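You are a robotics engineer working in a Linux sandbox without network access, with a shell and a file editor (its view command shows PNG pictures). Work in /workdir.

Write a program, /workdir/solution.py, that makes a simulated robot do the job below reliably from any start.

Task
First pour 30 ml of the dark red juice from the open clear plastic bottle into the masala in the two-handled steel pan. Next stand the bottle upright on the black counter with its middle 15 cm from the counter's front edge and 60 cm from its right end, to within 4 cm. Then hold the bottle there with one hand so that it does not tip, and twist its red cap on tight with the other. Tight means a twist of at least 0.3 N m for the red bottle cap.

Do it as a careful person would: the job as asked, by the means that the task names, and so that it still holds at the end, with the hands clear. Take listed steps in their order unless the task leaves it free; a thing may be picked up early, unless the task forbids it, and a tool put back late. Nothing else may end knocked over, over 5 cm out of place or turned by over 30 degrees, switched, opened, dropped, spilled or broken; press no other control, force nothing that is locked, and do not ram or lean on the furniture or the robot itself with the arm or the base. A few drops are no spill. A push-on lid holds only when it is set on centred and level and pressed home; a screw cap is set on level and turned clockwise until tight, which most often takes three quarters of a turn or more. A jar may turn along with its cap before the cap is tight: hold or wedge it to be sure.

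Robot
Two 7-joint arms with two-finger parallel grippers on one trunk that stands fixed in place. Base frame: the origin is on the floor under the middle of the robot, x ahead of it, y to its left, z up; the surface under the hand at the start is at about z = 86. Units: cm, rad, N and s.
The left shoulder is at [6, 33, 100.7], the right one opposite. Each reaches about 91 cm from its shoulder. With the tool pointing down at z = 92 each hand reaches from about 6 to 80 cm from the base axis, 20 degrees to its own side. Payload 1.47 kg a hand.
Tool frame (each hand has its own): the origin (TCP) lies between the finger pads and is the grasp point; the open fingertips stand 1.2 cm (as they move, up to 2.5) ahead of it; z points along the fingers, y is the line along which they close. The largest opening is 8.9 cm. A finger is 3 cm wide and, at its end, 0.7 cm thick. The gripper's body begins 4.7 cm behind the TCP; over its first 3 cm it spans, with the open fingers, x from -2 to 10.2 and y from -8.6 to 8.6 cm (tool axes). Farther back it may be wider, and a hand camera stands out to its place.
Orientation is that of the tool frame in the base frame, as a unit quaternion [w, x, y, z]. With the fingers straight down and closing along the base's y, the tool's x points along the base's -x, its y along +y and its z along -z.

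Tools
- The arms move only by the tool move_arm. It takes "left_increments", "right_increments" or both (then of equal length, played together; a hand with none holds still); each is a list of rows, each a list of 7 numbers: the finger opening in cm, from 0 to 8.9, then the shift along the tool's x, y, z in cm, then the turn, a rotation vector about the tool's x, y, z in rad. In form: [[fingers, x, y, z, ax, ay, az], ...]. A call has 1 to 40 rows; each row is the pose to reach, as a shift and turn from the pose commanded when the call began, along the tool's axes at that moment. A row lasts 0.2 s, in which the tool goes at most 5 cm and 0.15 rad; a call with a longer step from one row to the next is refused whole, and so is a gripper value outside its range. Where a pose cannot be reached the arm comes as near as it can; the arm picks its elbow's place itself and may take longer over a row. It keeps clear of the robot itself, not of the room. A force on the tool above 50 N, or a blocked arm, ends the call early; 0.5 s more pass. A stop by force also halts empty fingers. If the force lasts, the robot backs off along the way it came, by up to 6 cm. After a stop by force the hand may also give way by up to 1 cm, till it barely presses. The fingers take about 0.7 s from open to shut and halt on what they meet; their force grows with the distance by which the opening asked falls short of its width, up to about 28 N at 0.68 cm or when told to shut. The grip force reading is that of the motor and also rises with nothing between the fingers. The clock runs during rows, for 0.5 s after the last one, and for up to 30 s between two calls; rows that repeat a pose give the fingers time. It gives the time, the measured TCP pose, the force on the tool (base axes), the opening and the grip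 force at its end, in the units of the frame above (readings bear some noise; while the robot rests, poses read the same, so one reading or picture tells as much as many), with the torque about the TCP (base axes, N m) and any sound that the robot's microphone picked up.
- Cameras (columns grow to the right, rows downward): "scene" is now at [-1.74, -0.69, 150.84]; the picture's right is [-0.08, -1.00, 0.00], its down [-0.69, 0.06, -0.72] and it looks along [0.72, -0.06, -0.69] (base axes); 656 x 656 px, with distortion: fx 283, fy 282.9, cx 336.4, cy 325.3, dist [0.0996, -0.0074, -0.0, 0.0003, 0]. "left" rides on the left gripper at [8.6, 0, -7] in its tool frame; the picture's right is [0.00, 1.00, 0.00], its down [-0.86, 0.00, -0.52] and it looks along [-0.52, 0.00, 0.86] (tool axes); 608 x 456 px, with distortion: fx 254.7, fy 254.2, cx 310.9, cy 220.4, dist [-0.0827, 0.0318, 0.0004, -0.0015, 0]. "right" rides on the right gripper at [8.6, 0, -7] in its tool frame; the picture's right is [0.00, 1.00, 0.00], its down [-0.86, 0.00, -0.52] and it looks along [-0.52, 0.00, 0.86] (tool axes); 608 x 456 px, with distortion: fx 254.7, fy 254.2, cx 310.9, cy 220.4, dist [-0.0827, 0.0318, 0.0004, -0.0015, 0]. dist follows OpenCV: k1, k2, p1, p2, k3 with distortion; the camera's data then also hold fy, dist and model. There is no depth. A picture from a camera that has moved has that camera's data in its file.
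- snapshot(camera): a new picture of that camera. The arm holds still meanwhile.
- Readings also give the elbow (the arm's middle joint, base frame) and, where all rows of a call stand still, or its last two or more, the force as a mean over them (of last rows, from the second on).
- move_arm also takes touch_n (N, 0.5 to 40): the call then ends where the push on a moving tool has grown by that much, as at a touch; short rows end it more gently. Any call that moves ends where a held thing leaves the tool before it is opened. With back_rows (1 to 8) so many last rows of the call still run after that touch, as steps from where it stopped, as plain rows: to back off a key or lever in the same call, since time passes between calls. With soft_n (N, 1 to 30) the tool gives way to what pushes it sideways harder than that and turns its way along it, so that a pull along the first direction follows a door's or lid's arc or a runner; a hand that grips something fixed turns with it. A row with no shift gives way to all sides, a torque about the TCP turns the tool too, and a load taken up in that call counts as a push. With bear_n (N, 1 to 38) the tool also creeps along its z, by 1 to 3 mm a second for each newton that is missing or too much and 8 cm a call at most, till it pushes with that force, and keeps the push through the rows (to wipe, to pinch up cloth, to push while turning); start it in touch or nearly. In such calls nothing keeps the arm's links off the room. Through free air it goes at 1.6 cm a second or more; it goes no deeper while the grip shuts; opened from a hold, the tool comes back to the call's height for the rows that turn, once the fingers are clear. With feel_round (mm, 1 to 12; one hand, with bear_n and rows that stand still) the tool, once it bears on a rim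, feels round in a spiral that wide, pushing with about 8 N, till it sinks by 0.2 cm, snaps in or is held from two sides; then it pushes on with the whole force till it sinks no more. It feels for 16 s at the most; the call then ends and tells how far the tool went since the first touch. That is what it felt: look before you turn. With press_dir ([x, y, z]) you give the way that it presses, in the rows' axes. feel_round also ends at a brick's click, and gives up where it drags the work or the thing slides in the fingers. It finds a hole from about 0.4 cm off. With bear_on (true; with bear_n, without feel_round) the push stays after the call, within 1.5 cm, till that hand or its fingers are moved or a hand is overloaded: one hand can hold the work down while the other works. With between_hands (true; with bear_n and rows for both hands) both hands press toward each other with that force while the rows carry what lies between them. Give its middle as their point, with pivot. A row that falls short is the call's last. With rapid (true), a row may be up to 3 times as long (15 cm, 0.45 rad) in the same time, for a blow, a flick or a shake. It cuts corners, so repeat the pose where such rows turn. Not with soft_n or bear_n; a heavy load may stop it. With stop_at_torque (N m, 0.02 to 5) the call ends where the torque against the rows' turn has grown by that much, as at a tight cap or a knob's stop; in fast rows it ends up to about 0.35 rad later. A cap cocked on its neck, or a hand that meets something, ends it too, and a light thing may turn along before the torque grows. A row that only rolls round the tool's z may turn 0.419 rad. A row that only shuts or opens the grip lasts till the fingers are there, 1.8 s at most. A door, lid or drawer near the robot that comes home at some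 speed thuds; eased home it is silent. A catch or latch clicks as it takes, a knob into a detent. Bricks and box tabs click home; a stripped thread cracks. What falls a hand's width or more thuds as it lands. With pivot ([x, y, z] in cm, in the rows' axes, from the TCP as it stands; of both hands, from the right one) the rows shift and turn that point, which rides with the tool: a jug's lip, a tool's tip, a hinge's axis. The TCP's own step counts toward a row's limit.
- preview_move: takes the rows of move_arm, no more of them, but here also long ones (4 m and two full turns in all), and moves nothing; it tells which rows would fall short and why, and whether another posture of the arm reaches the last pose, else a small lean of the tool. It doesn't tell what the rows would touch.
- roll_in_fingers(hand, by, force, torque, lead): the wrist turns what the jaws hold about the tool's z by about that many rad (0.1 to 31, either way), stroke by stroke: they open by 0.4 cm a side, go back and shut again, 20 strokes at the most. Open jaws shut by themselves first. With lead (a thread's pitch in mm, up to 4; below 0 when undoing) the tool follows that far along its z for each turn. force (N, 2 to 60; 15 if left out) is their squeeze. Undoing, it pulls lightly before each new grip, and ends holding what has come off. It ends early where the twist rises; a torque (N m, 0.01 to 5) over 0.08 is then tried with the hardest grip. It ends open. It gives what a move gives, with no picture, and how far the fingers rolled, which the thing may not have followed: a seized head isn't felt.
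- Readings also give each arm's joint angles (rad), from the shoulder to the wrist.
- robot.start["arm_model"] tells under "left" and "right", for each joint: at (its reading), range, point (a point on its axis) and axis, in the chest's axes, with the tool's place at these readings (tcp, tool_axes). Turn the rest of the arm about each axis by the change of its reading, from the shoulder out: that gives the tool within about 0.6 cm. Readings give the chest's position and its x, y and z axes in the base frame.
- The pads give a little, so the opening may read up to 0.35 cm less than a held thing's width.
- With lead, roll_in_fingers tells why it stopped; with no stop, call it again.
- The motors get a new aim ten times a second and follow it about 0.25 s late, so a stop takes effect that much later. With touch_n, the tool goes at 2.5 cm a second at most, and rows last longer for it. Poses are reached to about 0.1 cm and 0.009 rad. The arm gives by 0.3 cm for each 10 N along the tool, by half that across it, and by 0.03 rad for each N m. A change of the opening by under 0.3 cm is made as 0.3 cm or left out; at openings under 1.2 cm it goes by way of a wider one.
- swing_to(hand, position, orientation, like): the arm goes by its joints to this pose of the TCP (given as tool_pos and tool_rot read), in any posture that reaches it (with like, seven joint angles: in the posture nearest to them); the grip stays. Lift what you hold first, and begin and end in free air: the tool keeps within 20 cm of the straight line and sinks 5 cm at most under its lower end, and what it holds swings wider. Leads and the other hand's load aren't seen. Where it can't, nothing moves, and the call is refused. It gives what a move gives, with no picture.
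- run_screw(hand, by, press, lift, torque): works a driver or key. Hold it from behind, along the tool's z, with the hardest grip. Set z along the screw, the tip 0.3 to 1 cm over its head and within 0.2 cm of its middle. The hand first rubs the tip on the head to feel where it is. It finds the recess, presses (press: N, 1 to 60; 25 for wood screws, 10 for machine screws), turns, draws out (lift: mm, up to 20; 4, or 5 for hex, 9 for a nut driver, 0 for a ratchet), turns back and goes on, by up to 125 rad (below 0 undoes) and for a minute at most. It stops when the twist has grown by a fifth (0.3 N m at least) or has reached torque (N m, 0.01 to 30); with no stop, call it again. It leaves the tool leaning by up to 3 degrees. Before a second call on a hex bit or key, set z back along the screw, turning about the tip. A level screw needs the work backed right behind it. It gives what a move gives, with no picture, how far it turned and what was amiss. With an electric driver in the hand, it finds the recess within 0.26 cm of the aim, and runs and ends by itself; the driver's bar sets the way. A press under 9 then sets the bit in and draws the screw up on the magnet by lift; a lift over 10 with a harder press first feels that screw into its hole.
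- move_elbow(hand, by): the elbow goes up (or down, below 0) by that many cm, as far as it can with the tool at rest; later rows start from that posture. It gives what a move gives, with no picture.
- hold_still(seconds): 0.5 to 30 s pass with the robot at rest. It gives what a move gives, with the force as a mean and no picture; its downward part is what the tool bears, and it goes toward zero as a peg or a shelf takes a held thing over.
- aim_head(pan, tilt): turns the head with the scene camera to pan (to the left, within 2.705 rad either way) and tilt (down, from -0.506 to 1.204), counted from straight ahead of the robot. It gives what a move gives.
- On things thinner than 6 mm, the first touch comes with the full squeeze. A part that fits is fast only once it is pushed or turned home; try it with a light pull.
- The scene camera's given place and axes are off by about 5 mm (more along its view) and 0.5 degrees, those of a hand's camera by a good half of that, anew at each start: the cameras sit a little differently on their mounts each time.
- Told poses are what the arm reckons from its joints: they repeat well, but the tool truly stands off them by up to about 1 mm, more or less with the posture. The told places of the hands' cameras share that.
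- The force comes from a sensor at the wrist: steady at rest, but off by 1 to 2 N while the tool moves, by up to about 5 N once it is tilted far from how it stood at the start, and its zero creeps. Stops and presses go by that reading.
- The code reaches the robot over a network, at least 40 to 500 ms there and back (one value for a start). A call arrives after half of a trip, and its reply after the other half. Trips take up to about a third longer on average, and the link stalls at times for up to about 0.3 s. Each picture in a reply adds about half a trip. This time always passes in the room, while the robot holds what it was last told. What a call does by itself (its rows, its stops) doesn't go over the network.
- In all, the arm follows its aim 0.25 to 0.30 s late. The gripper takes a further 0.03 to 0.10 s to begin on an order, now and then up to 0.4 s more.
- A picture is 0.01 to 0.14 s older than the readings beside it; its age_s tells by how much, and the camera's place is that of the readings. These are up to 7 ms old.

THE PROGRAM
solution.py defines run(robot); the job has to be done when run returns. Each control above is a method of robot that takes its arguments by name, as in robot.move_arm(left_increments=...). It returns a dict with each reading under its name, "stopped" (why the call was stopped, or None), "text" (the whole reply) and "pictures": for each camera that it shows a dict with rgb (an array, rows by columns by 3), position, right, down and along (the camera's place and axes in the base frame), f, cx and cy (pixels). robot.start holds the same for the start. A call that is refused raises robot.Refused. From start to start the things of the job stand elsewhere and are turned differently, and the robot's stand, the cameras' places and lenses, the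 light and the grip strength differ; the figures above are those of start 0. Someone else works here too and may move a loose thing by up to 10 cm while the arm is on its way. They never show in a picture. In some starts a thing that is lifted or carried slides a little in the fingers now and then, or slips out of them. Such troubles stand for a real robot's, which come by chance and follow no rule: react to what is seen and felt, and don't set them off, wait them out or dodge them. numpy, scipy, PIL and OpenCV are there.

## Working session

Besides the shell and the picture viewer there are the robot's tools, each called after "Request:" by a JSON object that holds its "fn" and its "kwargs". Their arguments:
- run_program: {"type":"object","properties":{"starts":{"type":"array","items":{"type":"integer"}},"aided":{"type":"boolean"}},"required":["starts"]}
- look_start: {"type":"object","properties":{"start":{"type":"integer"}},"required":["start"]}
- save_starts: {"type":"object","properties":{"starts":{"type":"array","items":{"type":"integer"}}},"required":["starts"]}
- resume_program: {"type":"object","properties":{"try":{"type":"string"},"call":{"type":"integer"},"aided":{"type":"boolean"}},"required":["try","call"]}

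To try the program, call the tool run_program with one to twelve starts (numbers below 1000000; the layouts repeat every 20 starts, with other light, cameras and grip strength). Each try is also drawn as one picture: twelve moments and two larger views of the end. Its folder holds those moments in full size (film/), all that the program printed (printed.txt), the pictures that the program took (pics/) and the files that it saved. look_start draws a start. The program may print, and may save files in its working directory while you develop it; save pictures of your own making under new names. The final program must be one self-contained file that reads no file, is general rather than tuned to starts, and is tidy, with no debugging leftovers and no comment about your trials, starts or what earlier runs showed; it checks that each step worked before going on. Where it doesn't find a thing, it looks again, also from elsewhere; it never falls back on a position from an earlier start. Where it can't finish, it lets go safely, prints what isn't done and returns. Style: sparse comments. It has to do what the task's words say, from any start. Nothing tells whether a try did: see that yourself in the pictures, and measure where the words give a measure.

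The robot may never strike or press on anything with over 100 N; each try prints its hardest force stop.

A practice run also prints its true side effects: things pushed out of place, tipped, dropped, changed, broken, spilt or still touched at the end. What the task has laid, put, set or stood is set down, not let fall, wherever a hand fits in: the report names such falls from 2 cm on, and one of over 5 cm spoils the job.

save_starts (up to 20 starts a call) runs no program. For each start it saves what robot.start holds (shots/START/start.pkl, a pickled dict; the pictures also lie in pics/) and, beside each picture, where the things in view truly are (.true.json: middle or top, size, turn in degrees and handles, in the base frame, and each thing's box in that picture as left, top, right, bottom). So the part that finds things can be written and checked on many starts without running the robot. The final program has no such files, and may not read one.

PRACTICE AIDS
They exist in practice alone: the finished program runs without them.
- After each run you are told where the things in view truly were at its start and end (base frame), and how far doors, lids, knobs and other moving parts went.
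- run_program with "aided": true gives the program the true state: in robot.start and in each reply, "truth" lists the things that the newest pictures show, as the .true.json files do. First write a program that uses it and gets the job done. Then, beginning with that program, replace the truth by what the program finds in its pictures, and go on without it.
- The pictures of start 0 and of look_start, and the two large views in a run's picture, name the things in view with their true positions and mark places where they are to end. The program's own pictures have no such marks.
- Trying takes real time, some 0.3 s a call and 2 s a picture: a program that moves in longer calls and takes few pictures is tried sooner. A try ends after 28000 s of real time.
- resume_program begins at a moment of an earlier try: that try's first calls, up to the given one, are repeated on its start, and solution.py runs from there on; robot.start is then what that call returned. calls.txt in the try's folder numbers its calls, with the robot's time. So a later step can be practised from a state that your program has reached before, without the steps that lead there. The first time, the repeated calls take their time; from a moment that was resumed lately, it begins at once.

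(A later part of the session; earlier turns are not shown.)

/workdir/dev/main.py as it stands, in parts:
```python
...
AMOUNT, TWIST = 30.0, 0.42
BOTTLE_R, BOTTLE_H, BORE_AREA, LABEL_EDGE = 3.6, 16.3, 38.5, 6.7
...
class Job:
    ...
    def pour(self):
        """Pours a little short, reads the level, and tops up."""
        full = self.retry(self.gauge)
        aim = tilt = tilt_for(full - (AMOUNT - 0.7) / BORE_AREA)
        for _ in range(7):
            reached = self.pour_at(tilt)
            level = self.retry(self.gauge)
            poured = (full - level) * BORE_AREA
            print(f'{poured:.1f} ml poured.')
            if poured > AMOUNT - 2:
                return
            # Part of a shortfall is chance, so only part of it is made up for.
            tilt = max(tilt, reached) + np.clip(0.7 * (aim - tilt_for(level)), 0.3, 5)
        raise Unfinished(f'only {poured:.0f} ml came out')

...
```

```bash
cd /workdir/dev; python - <<'E'
s=open('main.py').read()
def rep(a,b):
    global s
    assert s.count(a)==1,(s.count(a),a)
    s=s.replace(a,b)
rep('(AMOUNT - 0.7) / BORE_AREA','(AMOUNT - 0.4) / BORE_AREA')
rep('poured > AMOUNT - 2:','poured > AMOUNT - 2.5:')
open('main.py','w').write(s)
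E
sed -n '/^# Moving/,/# The bottle/p' main.py; sed -n '/# The cap$/,$p' main.py; wc -l main.py
```

```text
# Moving

class Rig:
    def __init__(self, robot):
        self.robot, self.readings = robot, robot.start
        self.arms = Arm(self, 'left'), Arm(self, 'right')

    def call(self, name, **arguments):
        reply = getattr(self.robot, name)(**arguments)
        if 'left_tool_pos' in reply:
            self.readings = reply
            for arm in self.arms:
                arm.check_hold()
        return reply

    def wait(self, seconds):
        return self.call('hold_still', seconds=seconds)

    def look(self, camera):
        return View(self.call('snapshot', camera=camera)['pictures'][camera])


class Arm:
    def __init__(self, rig, side):
        self.rig, self.side = rig, side
        self.opening, self.least_width = OPEN, None

    @property
    def place(self):
        return np.array(self.rig.readings[self.side + '_tool_pos'], float)

    @property
    def axes(self):
        w, x, y, z = self.rig.readings[self.side + '_tool_rot']
        return Rotation.from_quat([x, y, z, w]).as_matrix()

    @property
    def width(self):
        return self.rig.readings[self.side + '_gripper_width']

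    @property
    def holding(self):
        return self.least_width is not None

    def look(self):
        return self.rig.look(self.side)

    def play(self, poses, **options):
        place, axes = self.place, self.axes
        rows = [[self.opening, *axes.T @ (p - place), *Rotation.from_matrix(axes.T @ r).as_rotvec()] for p, r in poses]
        return self.rig.call('move_arm', **{self.side + '_increments': np.round(rows, 5).tolist()}, **options)

    def check_hold(self):
        slipped = f'({self.side} hand): the held thing left' in (self.rig.readings.get('stopped') or '')
        if self.holding and (slipped or self.width < self.least_width):
            self.least_width = None
            raise Setback(f'the {self.side} hand lost its hold')

    def move(self, *poses, step=4.5, turn=0.13, touch=None):
        """Goes through the poses in straight lines. With touch (N), tells whether it met something."""
        path, (place, axes) = [], (self.place, self.axes)
        for p, r in poses:
            spin = Rotation.from_matrix(axes.T @ r).as_rotvec()
            count = int(max(np.linalg.norm(p - place) / step, np.linalg.norm(spin) / turn)) + 1
            path += [(place + k * (p - place), axes @ Rotation.from_rotvec(k * spin).as_matrix())
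                     for k in np.arange(1, count + 1) / count]
            place, axes = p, r
        for first in range(0, len(path), 40):
            stopped = self.play(path[first:first + 40], **({'touch_n': touch} if touch else {}))['stopped']
            if stopped and touch:
                return True
            if stopped:
                raise Unfinished(f'the {self.side} arm was stopped: {stopped}')
        if np.linalg.norm(self.place - place) > 1.5 or Rotation.from_matrix(self.axes.T @ axes).magnitude() > 0.08:
            raise Unfinished(f'the {self.side} hand cannot reach {np.round(place)}')
        return False

    def swing(self, place, axes):
        """Takes the pose in the arm's working posture, or else in any."""
        x, y, z, w = Rotation.from_matrix(axes).as_quat().tolist()
        try:
            self.rig.call('swing_to', hand=self.side, position=place.tolist(), orientation=[w, x, y, z],
                          like=POSTURES[self.side])
        except self.rig.robot.Refused:
            self.move((place, axes))

    def go_to_height(self, z, **options):
        return self.move((at_height(self.place, z), self.axes), **options)

    def release(self, opening):
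        self.opening, self.least_width = opening, None
        self.play([(self.place, self.axes)] * 2)

    def grip(self, opening, least_width):
        self.release(opening)
        self.least_width = least_width
        self.check_hold()


# The job

class Job:
    def __init__(self, robot):
        self.rig = Rig(robot)
        self.left, self.right = self.rig.arms
        self.to_do = ['pour the juice', 'stand the bottle on its place', 'screw the cap on']
        self.heading = -90
        self.at_bottle = self.bottle_lifted = False

    def run(self):
        self.survey()
        self.pour()
        self.to_do.pop(0)
        self.retry(self.stand_and_close)
        self.to_do.clear()

    def retry(self, step):
        for _ in range(6):
            try:
                return step()
            except Setback as setback:
                print(f'Once more, as {setback}.')
        return step()

    # Finding things

    def search(self, name, find, cameras=('scene', 'right')):
        for lookout in (None, *LOOKOUTS):
            if lookout:
                self.right_to(*lookout)
            for camera in cameras:
                place = find(self.rig.look(camera))
                if place is not None:
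                    return place
        raise Unfinished(f'the {name} cannot be found')

    def search_pan(self):
        return self.search('pan', lambda view: find_pan(view, self.on_counter(62, 1.5)))

    def search_bottle(self, places):
        return self.search('bottle', lambda view: find_bottle(view, places), ['scene', 'left', 'right'])

    def search_cap(self):
        return self.search('cap', lambda view: find_cap(view, self.on_counter(45, 0.7)))

    def on_counter(self, depth, step):
        places = grid(np.arange(1, depth, step), np.arange(1, 115, step), 0)
        return self.corner + places[:, :1] * self.inward + places[:, 1:2] * self.leftward

    def right_to(self, place, heading, pitch):
        arm = self.right
        arm.move((at_height(arm.place, max(arm.place[2], CLEAR)), arm.axes), (np.array(place, float), tool(heading, pitch)))

    def withdraw_right(self):
        self.right_to(at_height(self.right.place, CLEAR), -80, 90)
        self.right_to(*LOOKOUTS[0])

    def swing_left_aside(self):
        self.left.swing(np.array([38, 36, CLEAR]), tool(-90, GRIP_PITCH))

    def survey(self):
        self.right_to(*LOOKOUTS[0])
        self.swing_left_aside()
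        self.rig.call('aim_head', pan=0.0, tilt=0.8)
        x, y, turn = self.search("counter's corner", find_counter, ['right'])
        self.corner, self.inward, self.leftward = np.array([x, y, COUNTER]), way(turn), way(turn + np.pi / 2)
        self.goal = self.corner + FROM_FRONT * self.inward + FROM_END * self.leftward
        self.gauge_spot, self.cap_spot = self.goal + 13 * self.leftward, self.goal - 16 * self.leftward
        self.pan = self.search_pan()
        self.bottle = self.search_bottle(self.on_counter(42, 1.0))

    # The bottle
    # The cap

    def make_room(self, cap):
        """Stands the bottle well to the left of the cap."""
        spot = self.goal + np.clip((cap - self.goal) @ self.leftward + 21, 13, 33) * self.leftward
        if (spot - self.bottle) @ self.leftward > 3:
            self.right_to(*LOOKOUTS[0])
            self.stand_bottle(spot)

    def approach_cap(self):
        """Brings the open fingers round the cap, and gives the cap's axis."""
        arm, axes = self.right, tool(-20, 90)
        arm.release(CAP_OPEN)
        for _ in range(6):
            cap = self.search_cap()
            self.make_room(cap)
            self.right_to(at_height(cap, CLEAR), -20, 90)
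            arm.swing(arm.place, axes)
            axis = None
            for height in (16, 7):
                arm.move((cap + height * UP, axes))
                view = arm.look()
                seen = find_cap(view, around(cap, 12, 0.5))
                if seen is not None:
                    axis = cap_axis(view, seen) if axis is None else axis
                    seen = (fit_cap(view, seen + CAP_H / 2 * UP, free=2) if axis[2]
                            else red_patch(view, seen + CAP_R * UP).mean(0))
                if seen is None or apart(seen, cap) > 3.5:
                    break
                cap = at_height(seen, COUNTER)
            else:
                heading = -20 if axis[2] else (np.degrees(np.arctan2(axis[1], axis[0])) + 170) % 180 - 170
                arm.move((cap + 7 * UP, tool(heading, 90)))
                if not arm.go_to_height(COUNTER + CAP_H / 2 + CAP_REACH, step=0.5, touch=5):
                    return axis
            self.withdraw_right()
        raise Unfinished('the cap cannot be reached')

    def put_cap_down(self, heading=-20):
        arm = self.right
        self.right_to(at_height(self.cap_spot, CLEAR), heading, 90)
        arm.go_to_height(COUNTER + 6)
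        arm.go_to_height(COUNTER + 2, step=0.4, touch=3)
        arm.release(5.2)

    def tumble_cap(self, start, end, hold):
        """A quarter turn on the cap's spot. Its middle is at hold (tool frame), and goes from height start to end."""
        def pose(height, pitch):
            return self.cap_spot + height * UP - tool(-90, pitch) @ hold, tool(-90, pitch)

        arm = self.right
        arm.move(pose(start + 0.8, 62))
        arm.move(pose(start, 62), step=0.4, touch=3)
        arm.grip(0, 3.4)
        arm.move(pose(4, 62), pose(4, 152))
        arm.move(pose(end - 1, 152), step=0.4, touch=3)
        arm.release(5.2)

    def turn_cap_over(self, axis):
        self.right.grip(0, 3.4)
        self.put_cap_down(heading=-90)
        if axis[2]:
            self.tumble_cap(CAP_H / 2, CAP_R, hold=(0.4, 0, 2.1))
        self.tumble_cap(CAP_R, CAP_H / 2, hold=(-0.9, 0, 1.8))
        self.withdraw_right()

    def take_cap(self):
        """Grips the cap twice, crosswise: then its place is known, and so is the camera's error."""
        arm = self.right
        axis = self.approach_cap()
        if axis[2] < 1:
            self.turn_cap_over(axis)
            raise Setback('the cap did not lie upright')
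        arm.grip(3.4, 3.6)
        first, across = arm.place + CAP_REACH * arm.axes[:, 2], arm.axes[:, 1]
        arm.release(5.6)
        arm.move((at_height(first, COUNTER + CAP_H / 2 + CAP_REACH), tool(-110, 90)))
        arm.grip(0, 3.4)
        middle = arm.place + CAP_REACH * arm.axes[:, 2]
        middle = at_height(middle + across * ((first - middle) @ across), COUNTER + CAP_H / 2)
        seen = fit_cap(arm.look(), middle)
        if seen is None or np.linalg.norm(seen - middle) > 2:
            arm.release(CAP_OPEN)
            raise Setback('the cap is not well between the fingers')
        self.camera_error = arm.axes.T @ (seen - middle)
        arm.go_to_height(arm.place[2] + 1.5, step=0.8)

    def hold_cap_ready(self):
        arm, pose = self.right, (at_height(self.goal - 20 * self.leftward, CLEAR - 2), tool(-25, 90))
        arm.go_to_height(CLEAR - 4)
        arm.move(pose)
        arm.swing(*pose)

    def true_view(self):
        view = self.right.look()
        view.eye -= self.right.axes @ self.camera_error
        return view

    def see_cap(self):
        """The middle of the cap that is between the fingers."""
        arm = self.right
        return fit_cap(self.true_view(), arm.place + CAP_REACH * arm.axes[:, 2])

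    def find_neck(self):
        """Sights the held bottle from two sides, crosswise, with the cap over it."""
        foot = at_height(self.left.place + 1.0 * toward(self.heading), COUNTER)
        for heading in (self.heading + 90, self.heading):
            for _ in range(3):
                self.right.move((foot + (BOTTLE_H + 6.7) * UP, tool(heading, 90)))
                side, offset = shoulder_offset(self.true_view(), foot)
                if offset is not None:
                    foot = foot + offset * side
                    if abs(offset) < 0.3:
                        break
        return foot + BOTTLE_H * UP

    def seat_cap(self, neck):
        """Lowers the cap over the neck, feeling round if it meets the rim. Gives its middle once it sits."""
        arm, axes, on_rim = self.right, tool(self.heading, 90), neck + CAP_H / 2 * UP
        for _ in range(3):
            cap = self.see_cap()
            if cap is None:
                break
            over = on_rim - axes @ arm.axes.T @ (cap - arm.place)
            arm.move((over + 1.0 * UP, axes))
            arm.move((over + 0.6 * UP, axes))
            arm.move((over - 1.6 * UP, axes), step=0.2, touch=4)
            if arm.place[2] > over[2] - 0.7:
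                arm.play([(arm.place, arm.axes)] * 2, bear_n=8, feel_round=6)
            cap = self.see_cap()
            if cap is not None and cap[2] < on_rim[2] - 0.7 and apart(cap, neck) < 1:
                return cap
            arm.go_to_height(over[2] + 3, step=0.8)
        raise Setback('the cap did not go over the neck')

    def twist_cap(self, cap):
        """Takes the seated cap squarely and turns it till it is tight; a cocked one is undone."""
        arm, turned = self.right, 0.0
        arm.release(5.2)
        arm.move((cap + CAP_REACH * UP, tool(self.heading, 90)), step=0.5)
        for _ in range(3):
            reply = self.rig.call('roll_in_fingers', hand='right', by=10, force=30, torque=TWIST, lead=3)
            turned += reply['fingers rolled']
            if 'rose to the torque' in (reply['stopped'] or ''):
                seen = self.see_cap()
                if turned > 1.2 * np.pi or (seen is not None and seen[2] < cap[2] - 0.25):
                    return
                break
        self.rig.call('roll_in_fingers', hand='right', by=-9, force=30, lead=-3)
        arm.grip(0, 3.4)
        raise Setback('the cap did not run down the thread')

    def clear_neck(self):
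        """Takes the cap back to the counter, from the fingers or from the neck if it has fallen onto that."""
        arm, top = self.right, at_height(self.bottle, COUNTER + BOTTLE_H)
        for heading in (self.heading, self.heading - 90, self.heading - 45):
            if not arm.holding:
                arm.release(CAP_OPEN)
                arm.move((top + 8 * UP, arm.axes), (top + 8 * UP, tool(heading, 90)))
                view = self.true_view()
                if find_cap(view, around(top - CAP_H / 2 * UP, 2, 0.25)) is None:
                    return self.withdraw_right()
                arm.move((red_patch(view, top).mean(0) + 5 * UP, arm.axes))
                arm.go_to_height(top[2] + 1.5, step=0.5, touch=4)
                arm.grip(0, 3.4)
            if not arm.go_to_height(top[2] + 6, step=0.4, touch=8):
                self.put_cap_down()
                return self.withdraw_right()
            arm.release(CAP_OPEN)
        raise Unfinished('the cap is stuck on the neck')

    def stand_and_close(self):
        """The cap is taken first, while the bottle is out of the right hand's way."""
        self.to_do = ['stand the bottle on its place', 'screw the cap on']
        if not self.right.holding:
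            self.take_cap()
        self.hold_cap_ready()
        self.stand_bottle(self.goal, 5)
        self.grasp_bottle(0)
        if apart(self.bottle, self.goal) > 2:
            raise Setback('the bottle does not stand on its place')
        self.to_do.pop(0)
        try:
            self.twist_cap(self.seat_cap(self.find_neck()))
        except Setback:
            self.clear_neck()
            raise

    # The end

    def clear_right(self):
        if self.right.holding:
            self.put_cap_down()
        self.right.release(CAP_OPEN)
        self.withdraw_right()

    def clear_left(self):
        if self.bottle_lifted and self.left.holding:
            self.stand_bottle(self.gauge_spot)
        self.let_bottle_go()
        self.leave_bottle()

    def hands_clear(self):
        """Puts down what is still held and draws both hands back."""
        for step in (self.clear_right, self.clear_left):
            try:
                step()
            except (Unfinished, self.rig.robot.Refused) as trouble:
                print(f'While drawing back: {trouble}.')


def run(robot):
    job = Job(robot)
    try:
        job.run()
    except (Unfinished, robot.Refused) as trouble:
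        print(f'Stopped: {trouble}. Not done: {", ".join(job.to_do)}.')
    job.hands_clear()
864 main.py
```

```bash
cd /workdir/dev; cp main.py ../solution.py; python -m pyflakes ../solution.py 2>/dev/null; python -c "import ast;ast.parse(open('../solution.py').read())"; awk 'length>125' ../solution.py | wc -l; grep -n -i -E "debug|start [0-9]|truth|open\(" ../solution.py
```

```text
0
```

Request:
{"fn": "run_program", "kwargs": {"starts": [30018,31004,32000,33001,34002,35003,36005,37006,38007,39008]}}

```text
start 30018: the program ran to its end; ended at 192 s after 107 calls; force stops 0; side effects: none; picture: runs/029_start30018/film.png
truly, at the start (base frame, cm): clear bottle middle [48.6, 17.8, 94.1], turned 127.0 degrees; kadai pan middle [77.4, 26.0, 90.8], turned -90.0 degrees; granite counter top [48.0, 25.0, 86.0], turned -90.0 degrees; red bottle cap middle [48.0, -12.0, 86.9], turned -90.0 degrees
truly, at the end (base frame, cm): clear bottle middle [48.0, 1.9, 94.1], turned 123.0 degrees; kadai pan middle [77.4, 26.0, 90.8], turned -90.0 degrees; granite counter top [48.0, 25.0, 86.0], turned -90.0 degrees; red bottle cap middle [48.0, 1.9, 101.8], turned -45.0 degrees; cumin cup middle [66.3, 5.0, 88.5], turned -90.0 degrees; mustard cup middle [70.2, 9.9, 88.5], turned -90.0 degrees; garam masala cup middle [68.5, -0.8, 88.5], turned -90.0 degrees; chilli cup middle [72.4, 4.1, 88.5], turned -90.0 degrees; round spice box middle [72.4, 4.1, 89.0], turned -90.0 degrees; coriander cup middle [76.3, 8.9, 88.5], turned -90.0 degrees; cucumber middle [66.6, -38.7, 87.7], turned -83.0 degrees; black pepper cup middle [74.6, -1.8, 88.4], turned -90.0 degrees; spice spoon middle [78.7, 1.9, 90.7], turned -110.0 degrees; turmeric cup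 middle [78.5, 3.1, 88.5], turned -90.0 degrees; spice box lid middle [67.6, -20.1, 87.4], turned -90.0 degrees
27.7 ml poured.

start 31004: the program ran to its end; ended at 221 s after 106 calls; force stops 0; side effects: none; picture: runs/029_start31004/film.png
truly, at the start (base frame, cm): clear bottle middle [36.7, -7.2, 94.1], turned -88.0 degrees; kadai pan middle [77.4, 16.0, 90.8], turned -90.0 degrees; granite counter top [48.0, 15.0, 86.0], turned -90.0 degrees; red bottle cap middle [48.0, -22.0, 86.9], turned -90.0 degrees
truly, at the end (base frame, cm): clear bottle middle [49.2, -7.4, 94.1], turned -85.0 degrees; kadai pan middle [77.4, 16.0, 90.8], turned -90.0 degrees; granite counter top [48.0, 15.0, 86.0], turned -90.0 degrees; red bottle cap middle [49.2, -7.4, 101.8], turned -36.0 degrees; cumin cup middle [66.3, -5.0, 88.5], turned -90.0 degrees; mustard cup middle [70.2, -0.1, 88.5], turned -90.0 degrees; garam masala cup middle [68.5, -10.8, 88.5], turned -90.0 degrees; chilli cup middle [72.4, -5.9, 88.5], turned -90.0 degrees; round spice box middle [72.4, -5.9, 89.0], turned -90.0 degrees; coriander cup middle [76.3, -1.1, 88.5], turned -90.0 degrees; black pepper cup middle [74.6, -11.7, 88.4], turned -90.0 degrees; spice box lid middle [67.6, -30.1, 87.4], turned -90.0 degrees; spice spoon middle [78.7, -8.1, 90.7], turned -110.0 degrees; turmeric cup middle [78.5, -6.9, 88.5], turned -90.0 degrees; cucumber middle [66.6, -48.7, 87.7], turned -83.0 degrees
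31.2 ml poured.

start 32000: the program ran to its end; ended at 197 s after 109 calls; force stops 0; side effects: none; picture: runs/029_start32000/film.png
truly, at the start (base frame, cm): clear bottle middle [36.8, 10.9, 94.1], turned -131.0 degrees; kadai pan middle [72.4, 21.0, 90.8], turned -90.0 degrees; granite counter top [43.0, 20.0, 86.0], turned -90.0 degrees; red bottle cap middle [43.0, -17.0, 86.9], turned -90.0 degrees
truly, at the end (base frame, cm): clear bottle middle [43.8, -2.8, 94.1], turned -115.0 degrees; kadai pan middle [72.4, 21.0, 90.8], turned -90.0 degrees; granite counter top [43.0, 20.0, 86.0], turned -90.0 degrees; red bottle cap middle [43.8, -2.8, 101.8], turned -44.0 degrees; cumin cup middle [61.3, 0.0, 88.5], turned -90.0 degrees; mustard cup middle [65.2, 4.9, 88.5], turned -90.0 degrees; garam masala cup middle [63.5, -5.8, 88.5], turned -90.0 degrees; chilli cup middle [67.4, -0.9, 88.5], turned -90.0 degrees; round spice box middle [67.4, -0.9, 89.0], turned -90.0 degrees; spice box lid middle [62.6, -25.1, 87.4], turned -90.0 degrees; cucumber middle [61.6, -43.7, 87.7], turned -83.0 degrees; coriander cup middle [71.3, 3.9, 88.5], turned -90.0 degrees; black pepper cup middle [69.6, -6.7, 88.4], turned -90.0 degrees; spice spoon middle [73.7, -3.1, 90.7], turned -110.0 degrees; turmeric cup middle [73.5, -1.9, 88.5], turned -90.0 degrees
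31.4 ml poured.

start 33001: the program ran to its end; ended at 182 s after 108 calls; force stops 0; side effects: none; picture: runs/029_start33001/film.png
truly, at the start (base frame, cm): clear bottle middle [44.1, 11.9, 94.1], turned -38.0 degrees; kadai pan middle [72.4, 26.0, 90.8], turned -90.0 degrees; granite counter top [43.0, 25.0, 86.0], turned -90.0 degrees; red bottle cap middle [43.0, -12.0, 86.9], turned -90.0 degrees
truly, at the end (base frame, cm): clear bottle middle [43.7, 1.9, 94.1], turned -27.0 degrees; kadai pan middle [72.4, 26.0, 90.8], turned -90.0 degrees; granite counter top [43.0, 25.0, 86.0], turned -90.0 degrees; red bottle cap middle [43.7, 1.9, 101.8], turned -39.0 degrees; cumin cup middle [61.3, 5.1, 88.5], turned -90.0 degrees; mustard cup middle [65.2, 9.9, 88.5], turned -90.0 degrees; garam masala cup middle [63.5, -0.8, 88.5], turned -90.0 degrees; chilli cup middle [67.4, 4.1, 88.5], turned -90.0 degrees; cucumber middle [61.6, -38.7, 87.7], turned -83.0 degrees; round spice box middle [67.4, 4.1, 89.0], turned -90.0 degrees; coriander cup middle [71.3, 8.9, 88.5], turned -90.0 degrees; spice box lid middle [62.6, -20.1, 87.4], turned -90.0 degrees; black pepper cup middle [69.6, -1.7, 88.4], turned -90.0 degrees; spice spoon middle [73.7, 1.9, 90.7], turned -110.0 degrees; turmeric cup middle [73.5, 3.1, 88.5], turned -90.0 degrees
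27.9 ml poured.

start 34002: the program ran to its end; ended at 234 s after 129 calls; force stops 0; side effects: none; picture: runs/029_start34002/film.png
truly, at the start (base frame, cm): clear bottle middle [37.6, 4.4, 94.1], turned 154.0 degrees; kadai pan middle [77.4, 21.0, 90.8], turned -90.0 degrees; granite counter top [48.0, 20.0, 86.0], turned -90.0 degrees; red bottle cap middle [48.0, -17.0, 86.9], turned -90.0 degrees
truly, at the end (base frame, cm): clear bottle middle [48.7, -2.5, 94.1], turned 171.0 degrees; kadai pan middle [77.4, 21.0, 90.8], turned -90.0 degrees; granite counter top [48.0, 20.0, 86.0], turned -90.0 degrees; red bottle cap middle [48.7, -2.5, 101.8], turned -46.0 degrees; cumin cup middle [66.3, 0.0, 88.5], turned -90.0 degrees; mustard cup middle [70.2, 4.9, 88.5], turned -90.0 degrees; garam masala cup middle [68.5, -5.8, 88.5], turned -90.0 degrees; chilli cup middle [72.4, -0.9, 88.5], turned -90.0 degrees; round spice box middle [72.4, -0.9, 89.0], turned -90.0 degrees; coriander cup middle [76.3, 3.9, 88.5], turned -90.0 degrees; black pepper cup middle [74.6, -6.8, 88.4], turned -90.0 degrees; spice spoon middle [78.7, -3.1, 90.7], turned -110.0 degrees; spice box lid middle [67.6, -25.1, 87.4], turned -90.0 degrees; cucumber middle [66.6, -43.7, 87.7], turned -83.0 degrees; turmeric cup middle [78.5, -1.9, 88.5], turned -90.0 degrees
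26.9 ml poured.
31.4 ml poured.

start 35003: the program ran to its end; ended at 180 s after 105 calls; force stops 0; side effects: none; picture: runs/029_start35003/film.png
truly, at the start (base frame, cm): clear bottle middle [45.0, 10.6, 94.1], turned 173.0 degrees; kadai pan middle [67.4, 16.0, 90.8], turned -90.0 degrees; granite counter top [38.0, 15.0, 86.0], turned -90.0 degrees; red bottle cap middle [38.0, -22.0, 86.9], turned -90.0 degrees; cumin cup middle [56.3, -5.0, 88.5], turned -90.0 degrees; garam masala cup middle [58.5, -10.8, 88.5], turned -90.0 degrees; mustard cup middle [60.2, -0.1, 88.5], turned -90.0 degrees; chilli cup middle [62.4, -5.9, 88.5], turned -90.0 degrees; round spice box middle [62.4, -5.9, 89.0], turned -90.0 degrees; black pepper cup middle [64.6, -11.7, 88.4], turned -90.0 degrees; spice spoon middle [68.7, -8.1, 90.7], turned -110.0 degrees; spice box lid middle [57.6, -30.1, 87.4], turned -90.0 degrees
truly, at the end (base frame, cm): clear bottle middle [39.0, -8.1, 94.1], turned -176.0 degrees; kadai pan middle [67.4, 16.0, 90.8], turned -90.0 degrees; granite counter top [38.0, 15.0, 86.0], turned -90.0 degrees; red bottle cap middle [39.0, -8.1, 101.8], turned -43.0 degrees; cumin cup middle [56.3, -5.0, 88.5], turned -90.0 degrees; mustard cup middle [60.2, -0.1, 88.5], turned -90.0 degrees; spice box lid middle [57.6, -30.1, 87.4], turned -90.0 degrees; garam masala cup middle [58.5, -10.8, 88.5], turned -90.0 degrees; chilli cup middle [62.4, -5.9, 88.5], turned -90.0 degrees; round spice box middle [62.4, -5.9, 89.0], turned -90.0 degrees; cucumber middle [56.6, -48.7, 87.7], turned -83.0 degrees; coriander cup middle [66.3, -1.1, 88.5], turned -90.0 degrees; black pepper cup middle [64.6, -11.7, 88.4], turned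 -90.0 degrees; spice spoon middle [68.7, -8.1, 90.7], turned -110.0 degrees; turmeric cup middle [68.5, -6.9, 88.5], turned -90.0 degrees; yellow bottle cap middle [82.3, -27.0, 105.7], turned -15.0 degrees
30.2 ml poured.

start 36005: the program ran to its end; ended at 189 s after 107 calls; force stops 0; side effects: none; picture: runs/029_start36005/film.png
truly, at the start (base frame, cm): clear bottle middle [46.4, 6.4, 94.1], turned 71.0 degrees; kadai pan middle [77.4, 16.0, 90.8], turned -90.0 degrees; granite counter top [48.0, 15.0, 86.0], turned -90.0 degrees; red bottle cap middle [48.0, -22.0, 86.9], turned -90.0 degrees; cumin cup middle [66.3, -4.9, 88.5], turned -90.0 degrees; garam masala cup middle [68.5, -10.8, 88.5], turned -90.0 degrees
truly, at the end (base frame, cm): clear bottle middle [49.5, -7.3, 94.1], turned 65.0 degrees; kadai pan middle [77.4, 16.0, 90.8], turned -90.0 degrees; granite counter top [48.0, 15.0, 86.0], turned -90.0 degrees; red bottle cap middle [49.5, -7.3, 101.8], turned -46.0 degrees; cumin cup middle [66.3, -4.9, 88.5], turned -90.0 degrees; mustard cup middle [70.2, -0.1, 88.5], turned -90.0 degrees; garam masala cup middle [68.5, -10.8, 88.5], turned -90.0 degrees; chilli cup middle [72.4, -5.9, 88.5], turned -90.0 degrees; round spice box middle [72.4, -5.9, 89.0], turned -90.0 degrees; coriander cup middle [76.3, -1.1, 88.5], turned -90.0 degrees; black pepper cup middle [74.6, -11.7, 88.4], turned -90.0 degrees; spice spoon middle [78.7, -8.1, 90.7], turned -110.0 degrees; spice box lid middle [67.6, -30.1, 87.4], turned -90.0 degrees; turmeric cup middle [78.5, -6.9, 88.5], turned -90.0 degrees; cucumber middle [66.6, -48.7, 87.7], turned -83.0 degrees
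28.7 ml poured.

start 37006: the program ran to its end; ended at 198 s after 108 calls; force stops 0; side effects: none; picture: runs/029_start37006/film.png
truly, at the start (base frame, cm): clear bottle middle [51.7, 12.1, 94.1], turned -97.0 degrees; kadai pan middle [72.4, 21.0, 90.8], turned -90.0 degrees; granite counter top [43.0, 20.0, 86.0], turned -90.0 degrees; red bottle cap middle [43.0, -17.0, 86.9], turned -90.0 degrees; cumin cup middle [61.3, 0.1, 88.5], turned -90.0 degrees; garam masala cup middle [63.5, -5.8, 88.5], turned -90.0 degrees; spice box lid middle [62.6, -25.1, 87.4], turned -90.0 degrees; mustard cup middle [65.2, 4.9, 88.5], turned -90.0 degrees
truly, at the end (base frame, cm): clear bottle middle [44.0, -2.2, 94.1], turned -115.0 degrees; kadai pan middle [72.4, 21.0, 90.8], turned -90.0 degrees; granite counter top [43.0, 20.0, 86.0], turned -90.0 degrees; red bottle cap middle [44.0, -2.2, 101.8], turned -38.0 degrees; cumin cup middle [61.3, 0.1, 88.5], turned -90.0 degrees; mustard cup middle [65.2, 4.9, 88.5], turned -90.0 degrees; garam masala cup middle [63.5, -5.8, 88.5], turned -90.0 degrees; chilli cup middle [67.4, -0.9, 88.5], turned -90.0 degrees; round spice box middle [67.4, -0.9, 89.0], turned -90.0 degrees; spice box lid middle [62.6, -25.1, 87.4], turned -90.0 degrees; cucumber middle [61.6, -43.7, 87.7], turned -83.0 degrees; coriander cup middle [71.3, 3.9, 88.5], turned -90.0 degrees; black pepper cup middle [69.6, -6.7, 88.4], turned -90.0 degrees; spice spoon middle [73.7, -3.1, 90.7], turned -110.0 degrees; turmeric cup middle [73.5, -1.9, 88.5], turned -90.0 degrees
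29.1 ml poured.

start 38007: the program ran to its end; ended at 179 s after 107 calls; force stops 0; side effects: none; picture: runs/029_start38007/film.png
truly, at the start (base frame, cm): clear bottle middle [43.2, 11.5, 94.1], turned -127.0 degrees; kadai pan middle [72.4, 26.0, 90.8], turned -90.0 degrees; granite counter top [43.0, 25.0, 86.0], turned -90.0 degrees; red bottle cap middle [43.0, -12.0, 86.9], turned -90.0 degrees; garam masala cup middle [63.5, -0.8, 88.5], turned -90.0 degrees; cumin cup middle [61.3, 5.0, 88.5], turned -90.0 degrees; spice box lid middle [62.6, -20.1, 87.4], turned -90.0 degrees
truly, at the end (base frame, cm): clear bottle middle [43.9, 2.3, 94.1], turned -117.0 degrees; kadai pan middle [72.4, 26.0, 90.8], turned -90.0 degrees; granite counter top [43.0, 25.0, 86.0], turned -90.0 degrees; red bottle cap middle [43.9, 2.3, 101.8], turned -38.0 degrees; cumin cup middle [61.3, 5.0, 88.5], turned -90.0 degrees; mustard cup middle [65.2, 9.9, 88.5], turned -90.0 degrees; garam masala cup middle [63.5, -0.8, 88.5], turned -90.0 degrees; chilli cup middle [67.4, 4.1, 88.5], turned -90.0 degrees; round spice box middle [67.4, 4.1, 89.0], turned -90.0 degrees; cucumber middle [61.6, -38.7, 87.7], turned -83.0 degrees; coriander cup middle [71.3, 8.9, 88.5], turned -90.0 degrees; spice box lid middle [62.6, -20.1, 87.4], turned -90.0 degrees; black pepper cup middle [69.6, -1.7, 88.4], turned -90.0 degrees; spice spoon middle [73.7, 1.9, 90.7], turned -110.0 degrees; turmeric cup middle [73.5, 3.1, 88.5], turned -90.0 degrees
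30.8 ml poured.

start 39008: the program ran to its end; ended at 185 s after 107 calls; force stops 0; side effects: none; picture: runs/029_start39008/film.png
truly, at the start (base frame, cm): clear bottle middle [46.0, 7.8, 94.1], turned -103.0 degrees; kadai pan middle [77.4, 21.0, 90.8], turned -90.0 degrees; granite counter top [48.0, 20.0, 86.0], turned -90.0 degrees; red bottle cap middle [48.0, -17.0, 86.9], turned -90.0 degrees
truly, at the end (base frame, cm): clear bottle middle [49.2, -1.8, 94.1], turned -114.0 degrees; kadai pan middle [77.4, 21.0, 90.8], turned -90.0 degrees; granite counter top [48.0, 20.0, 86.0], turned -90.0 degrees; red bottle cap middle [49.2, -1.8, 101.8], turned -45.0 degrees; cumin cup middle [66.3, 0.0, 88.5], turned -90.0 degrees; mustard cup middle [70.2, 4.9, 88.5], turned -90.0 degrees; garam masala cup middle [68.5, -5.8, 88.5], turned -90.0 degrees; chilli cup middle [72.4, -0.9, 88.5], turned -90.0 degrees; round spice box middle [72.4, -0.9, 89.0], turned -90.0 degrees; coriander cup middle [76.3, 3.9, 88.5], turned -90.0 degrees; black pepper cup middle [74.6, -6.7, 88.4], turned -90.0 degrees; spice spoon middle [78.7, -3.1, 90.7], turned -110.0 degrees; spice box lid middle [67.6, -25.1, 87.4], turned -90.0 degrees; cucumber middle [66.6, -43.7, 87.7], turned -83.0 degrees; turmeric cup middle [78.5, -1.9, 88.5], turned -90.0 degrees
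28.7 ml poured.
```

```bash
cd /workdir; cmp solution.py dev/main.py && echo same; wc -l solution.py; ls runs | tail -12
```

```text
same
864 solution.py
028_start19
028_start9
029_start30018
029_start31004
029_start32000
029_start33001
029_start34002
029_start35003
029_start36005
029_start37006
029_start38007
029_start39008
```

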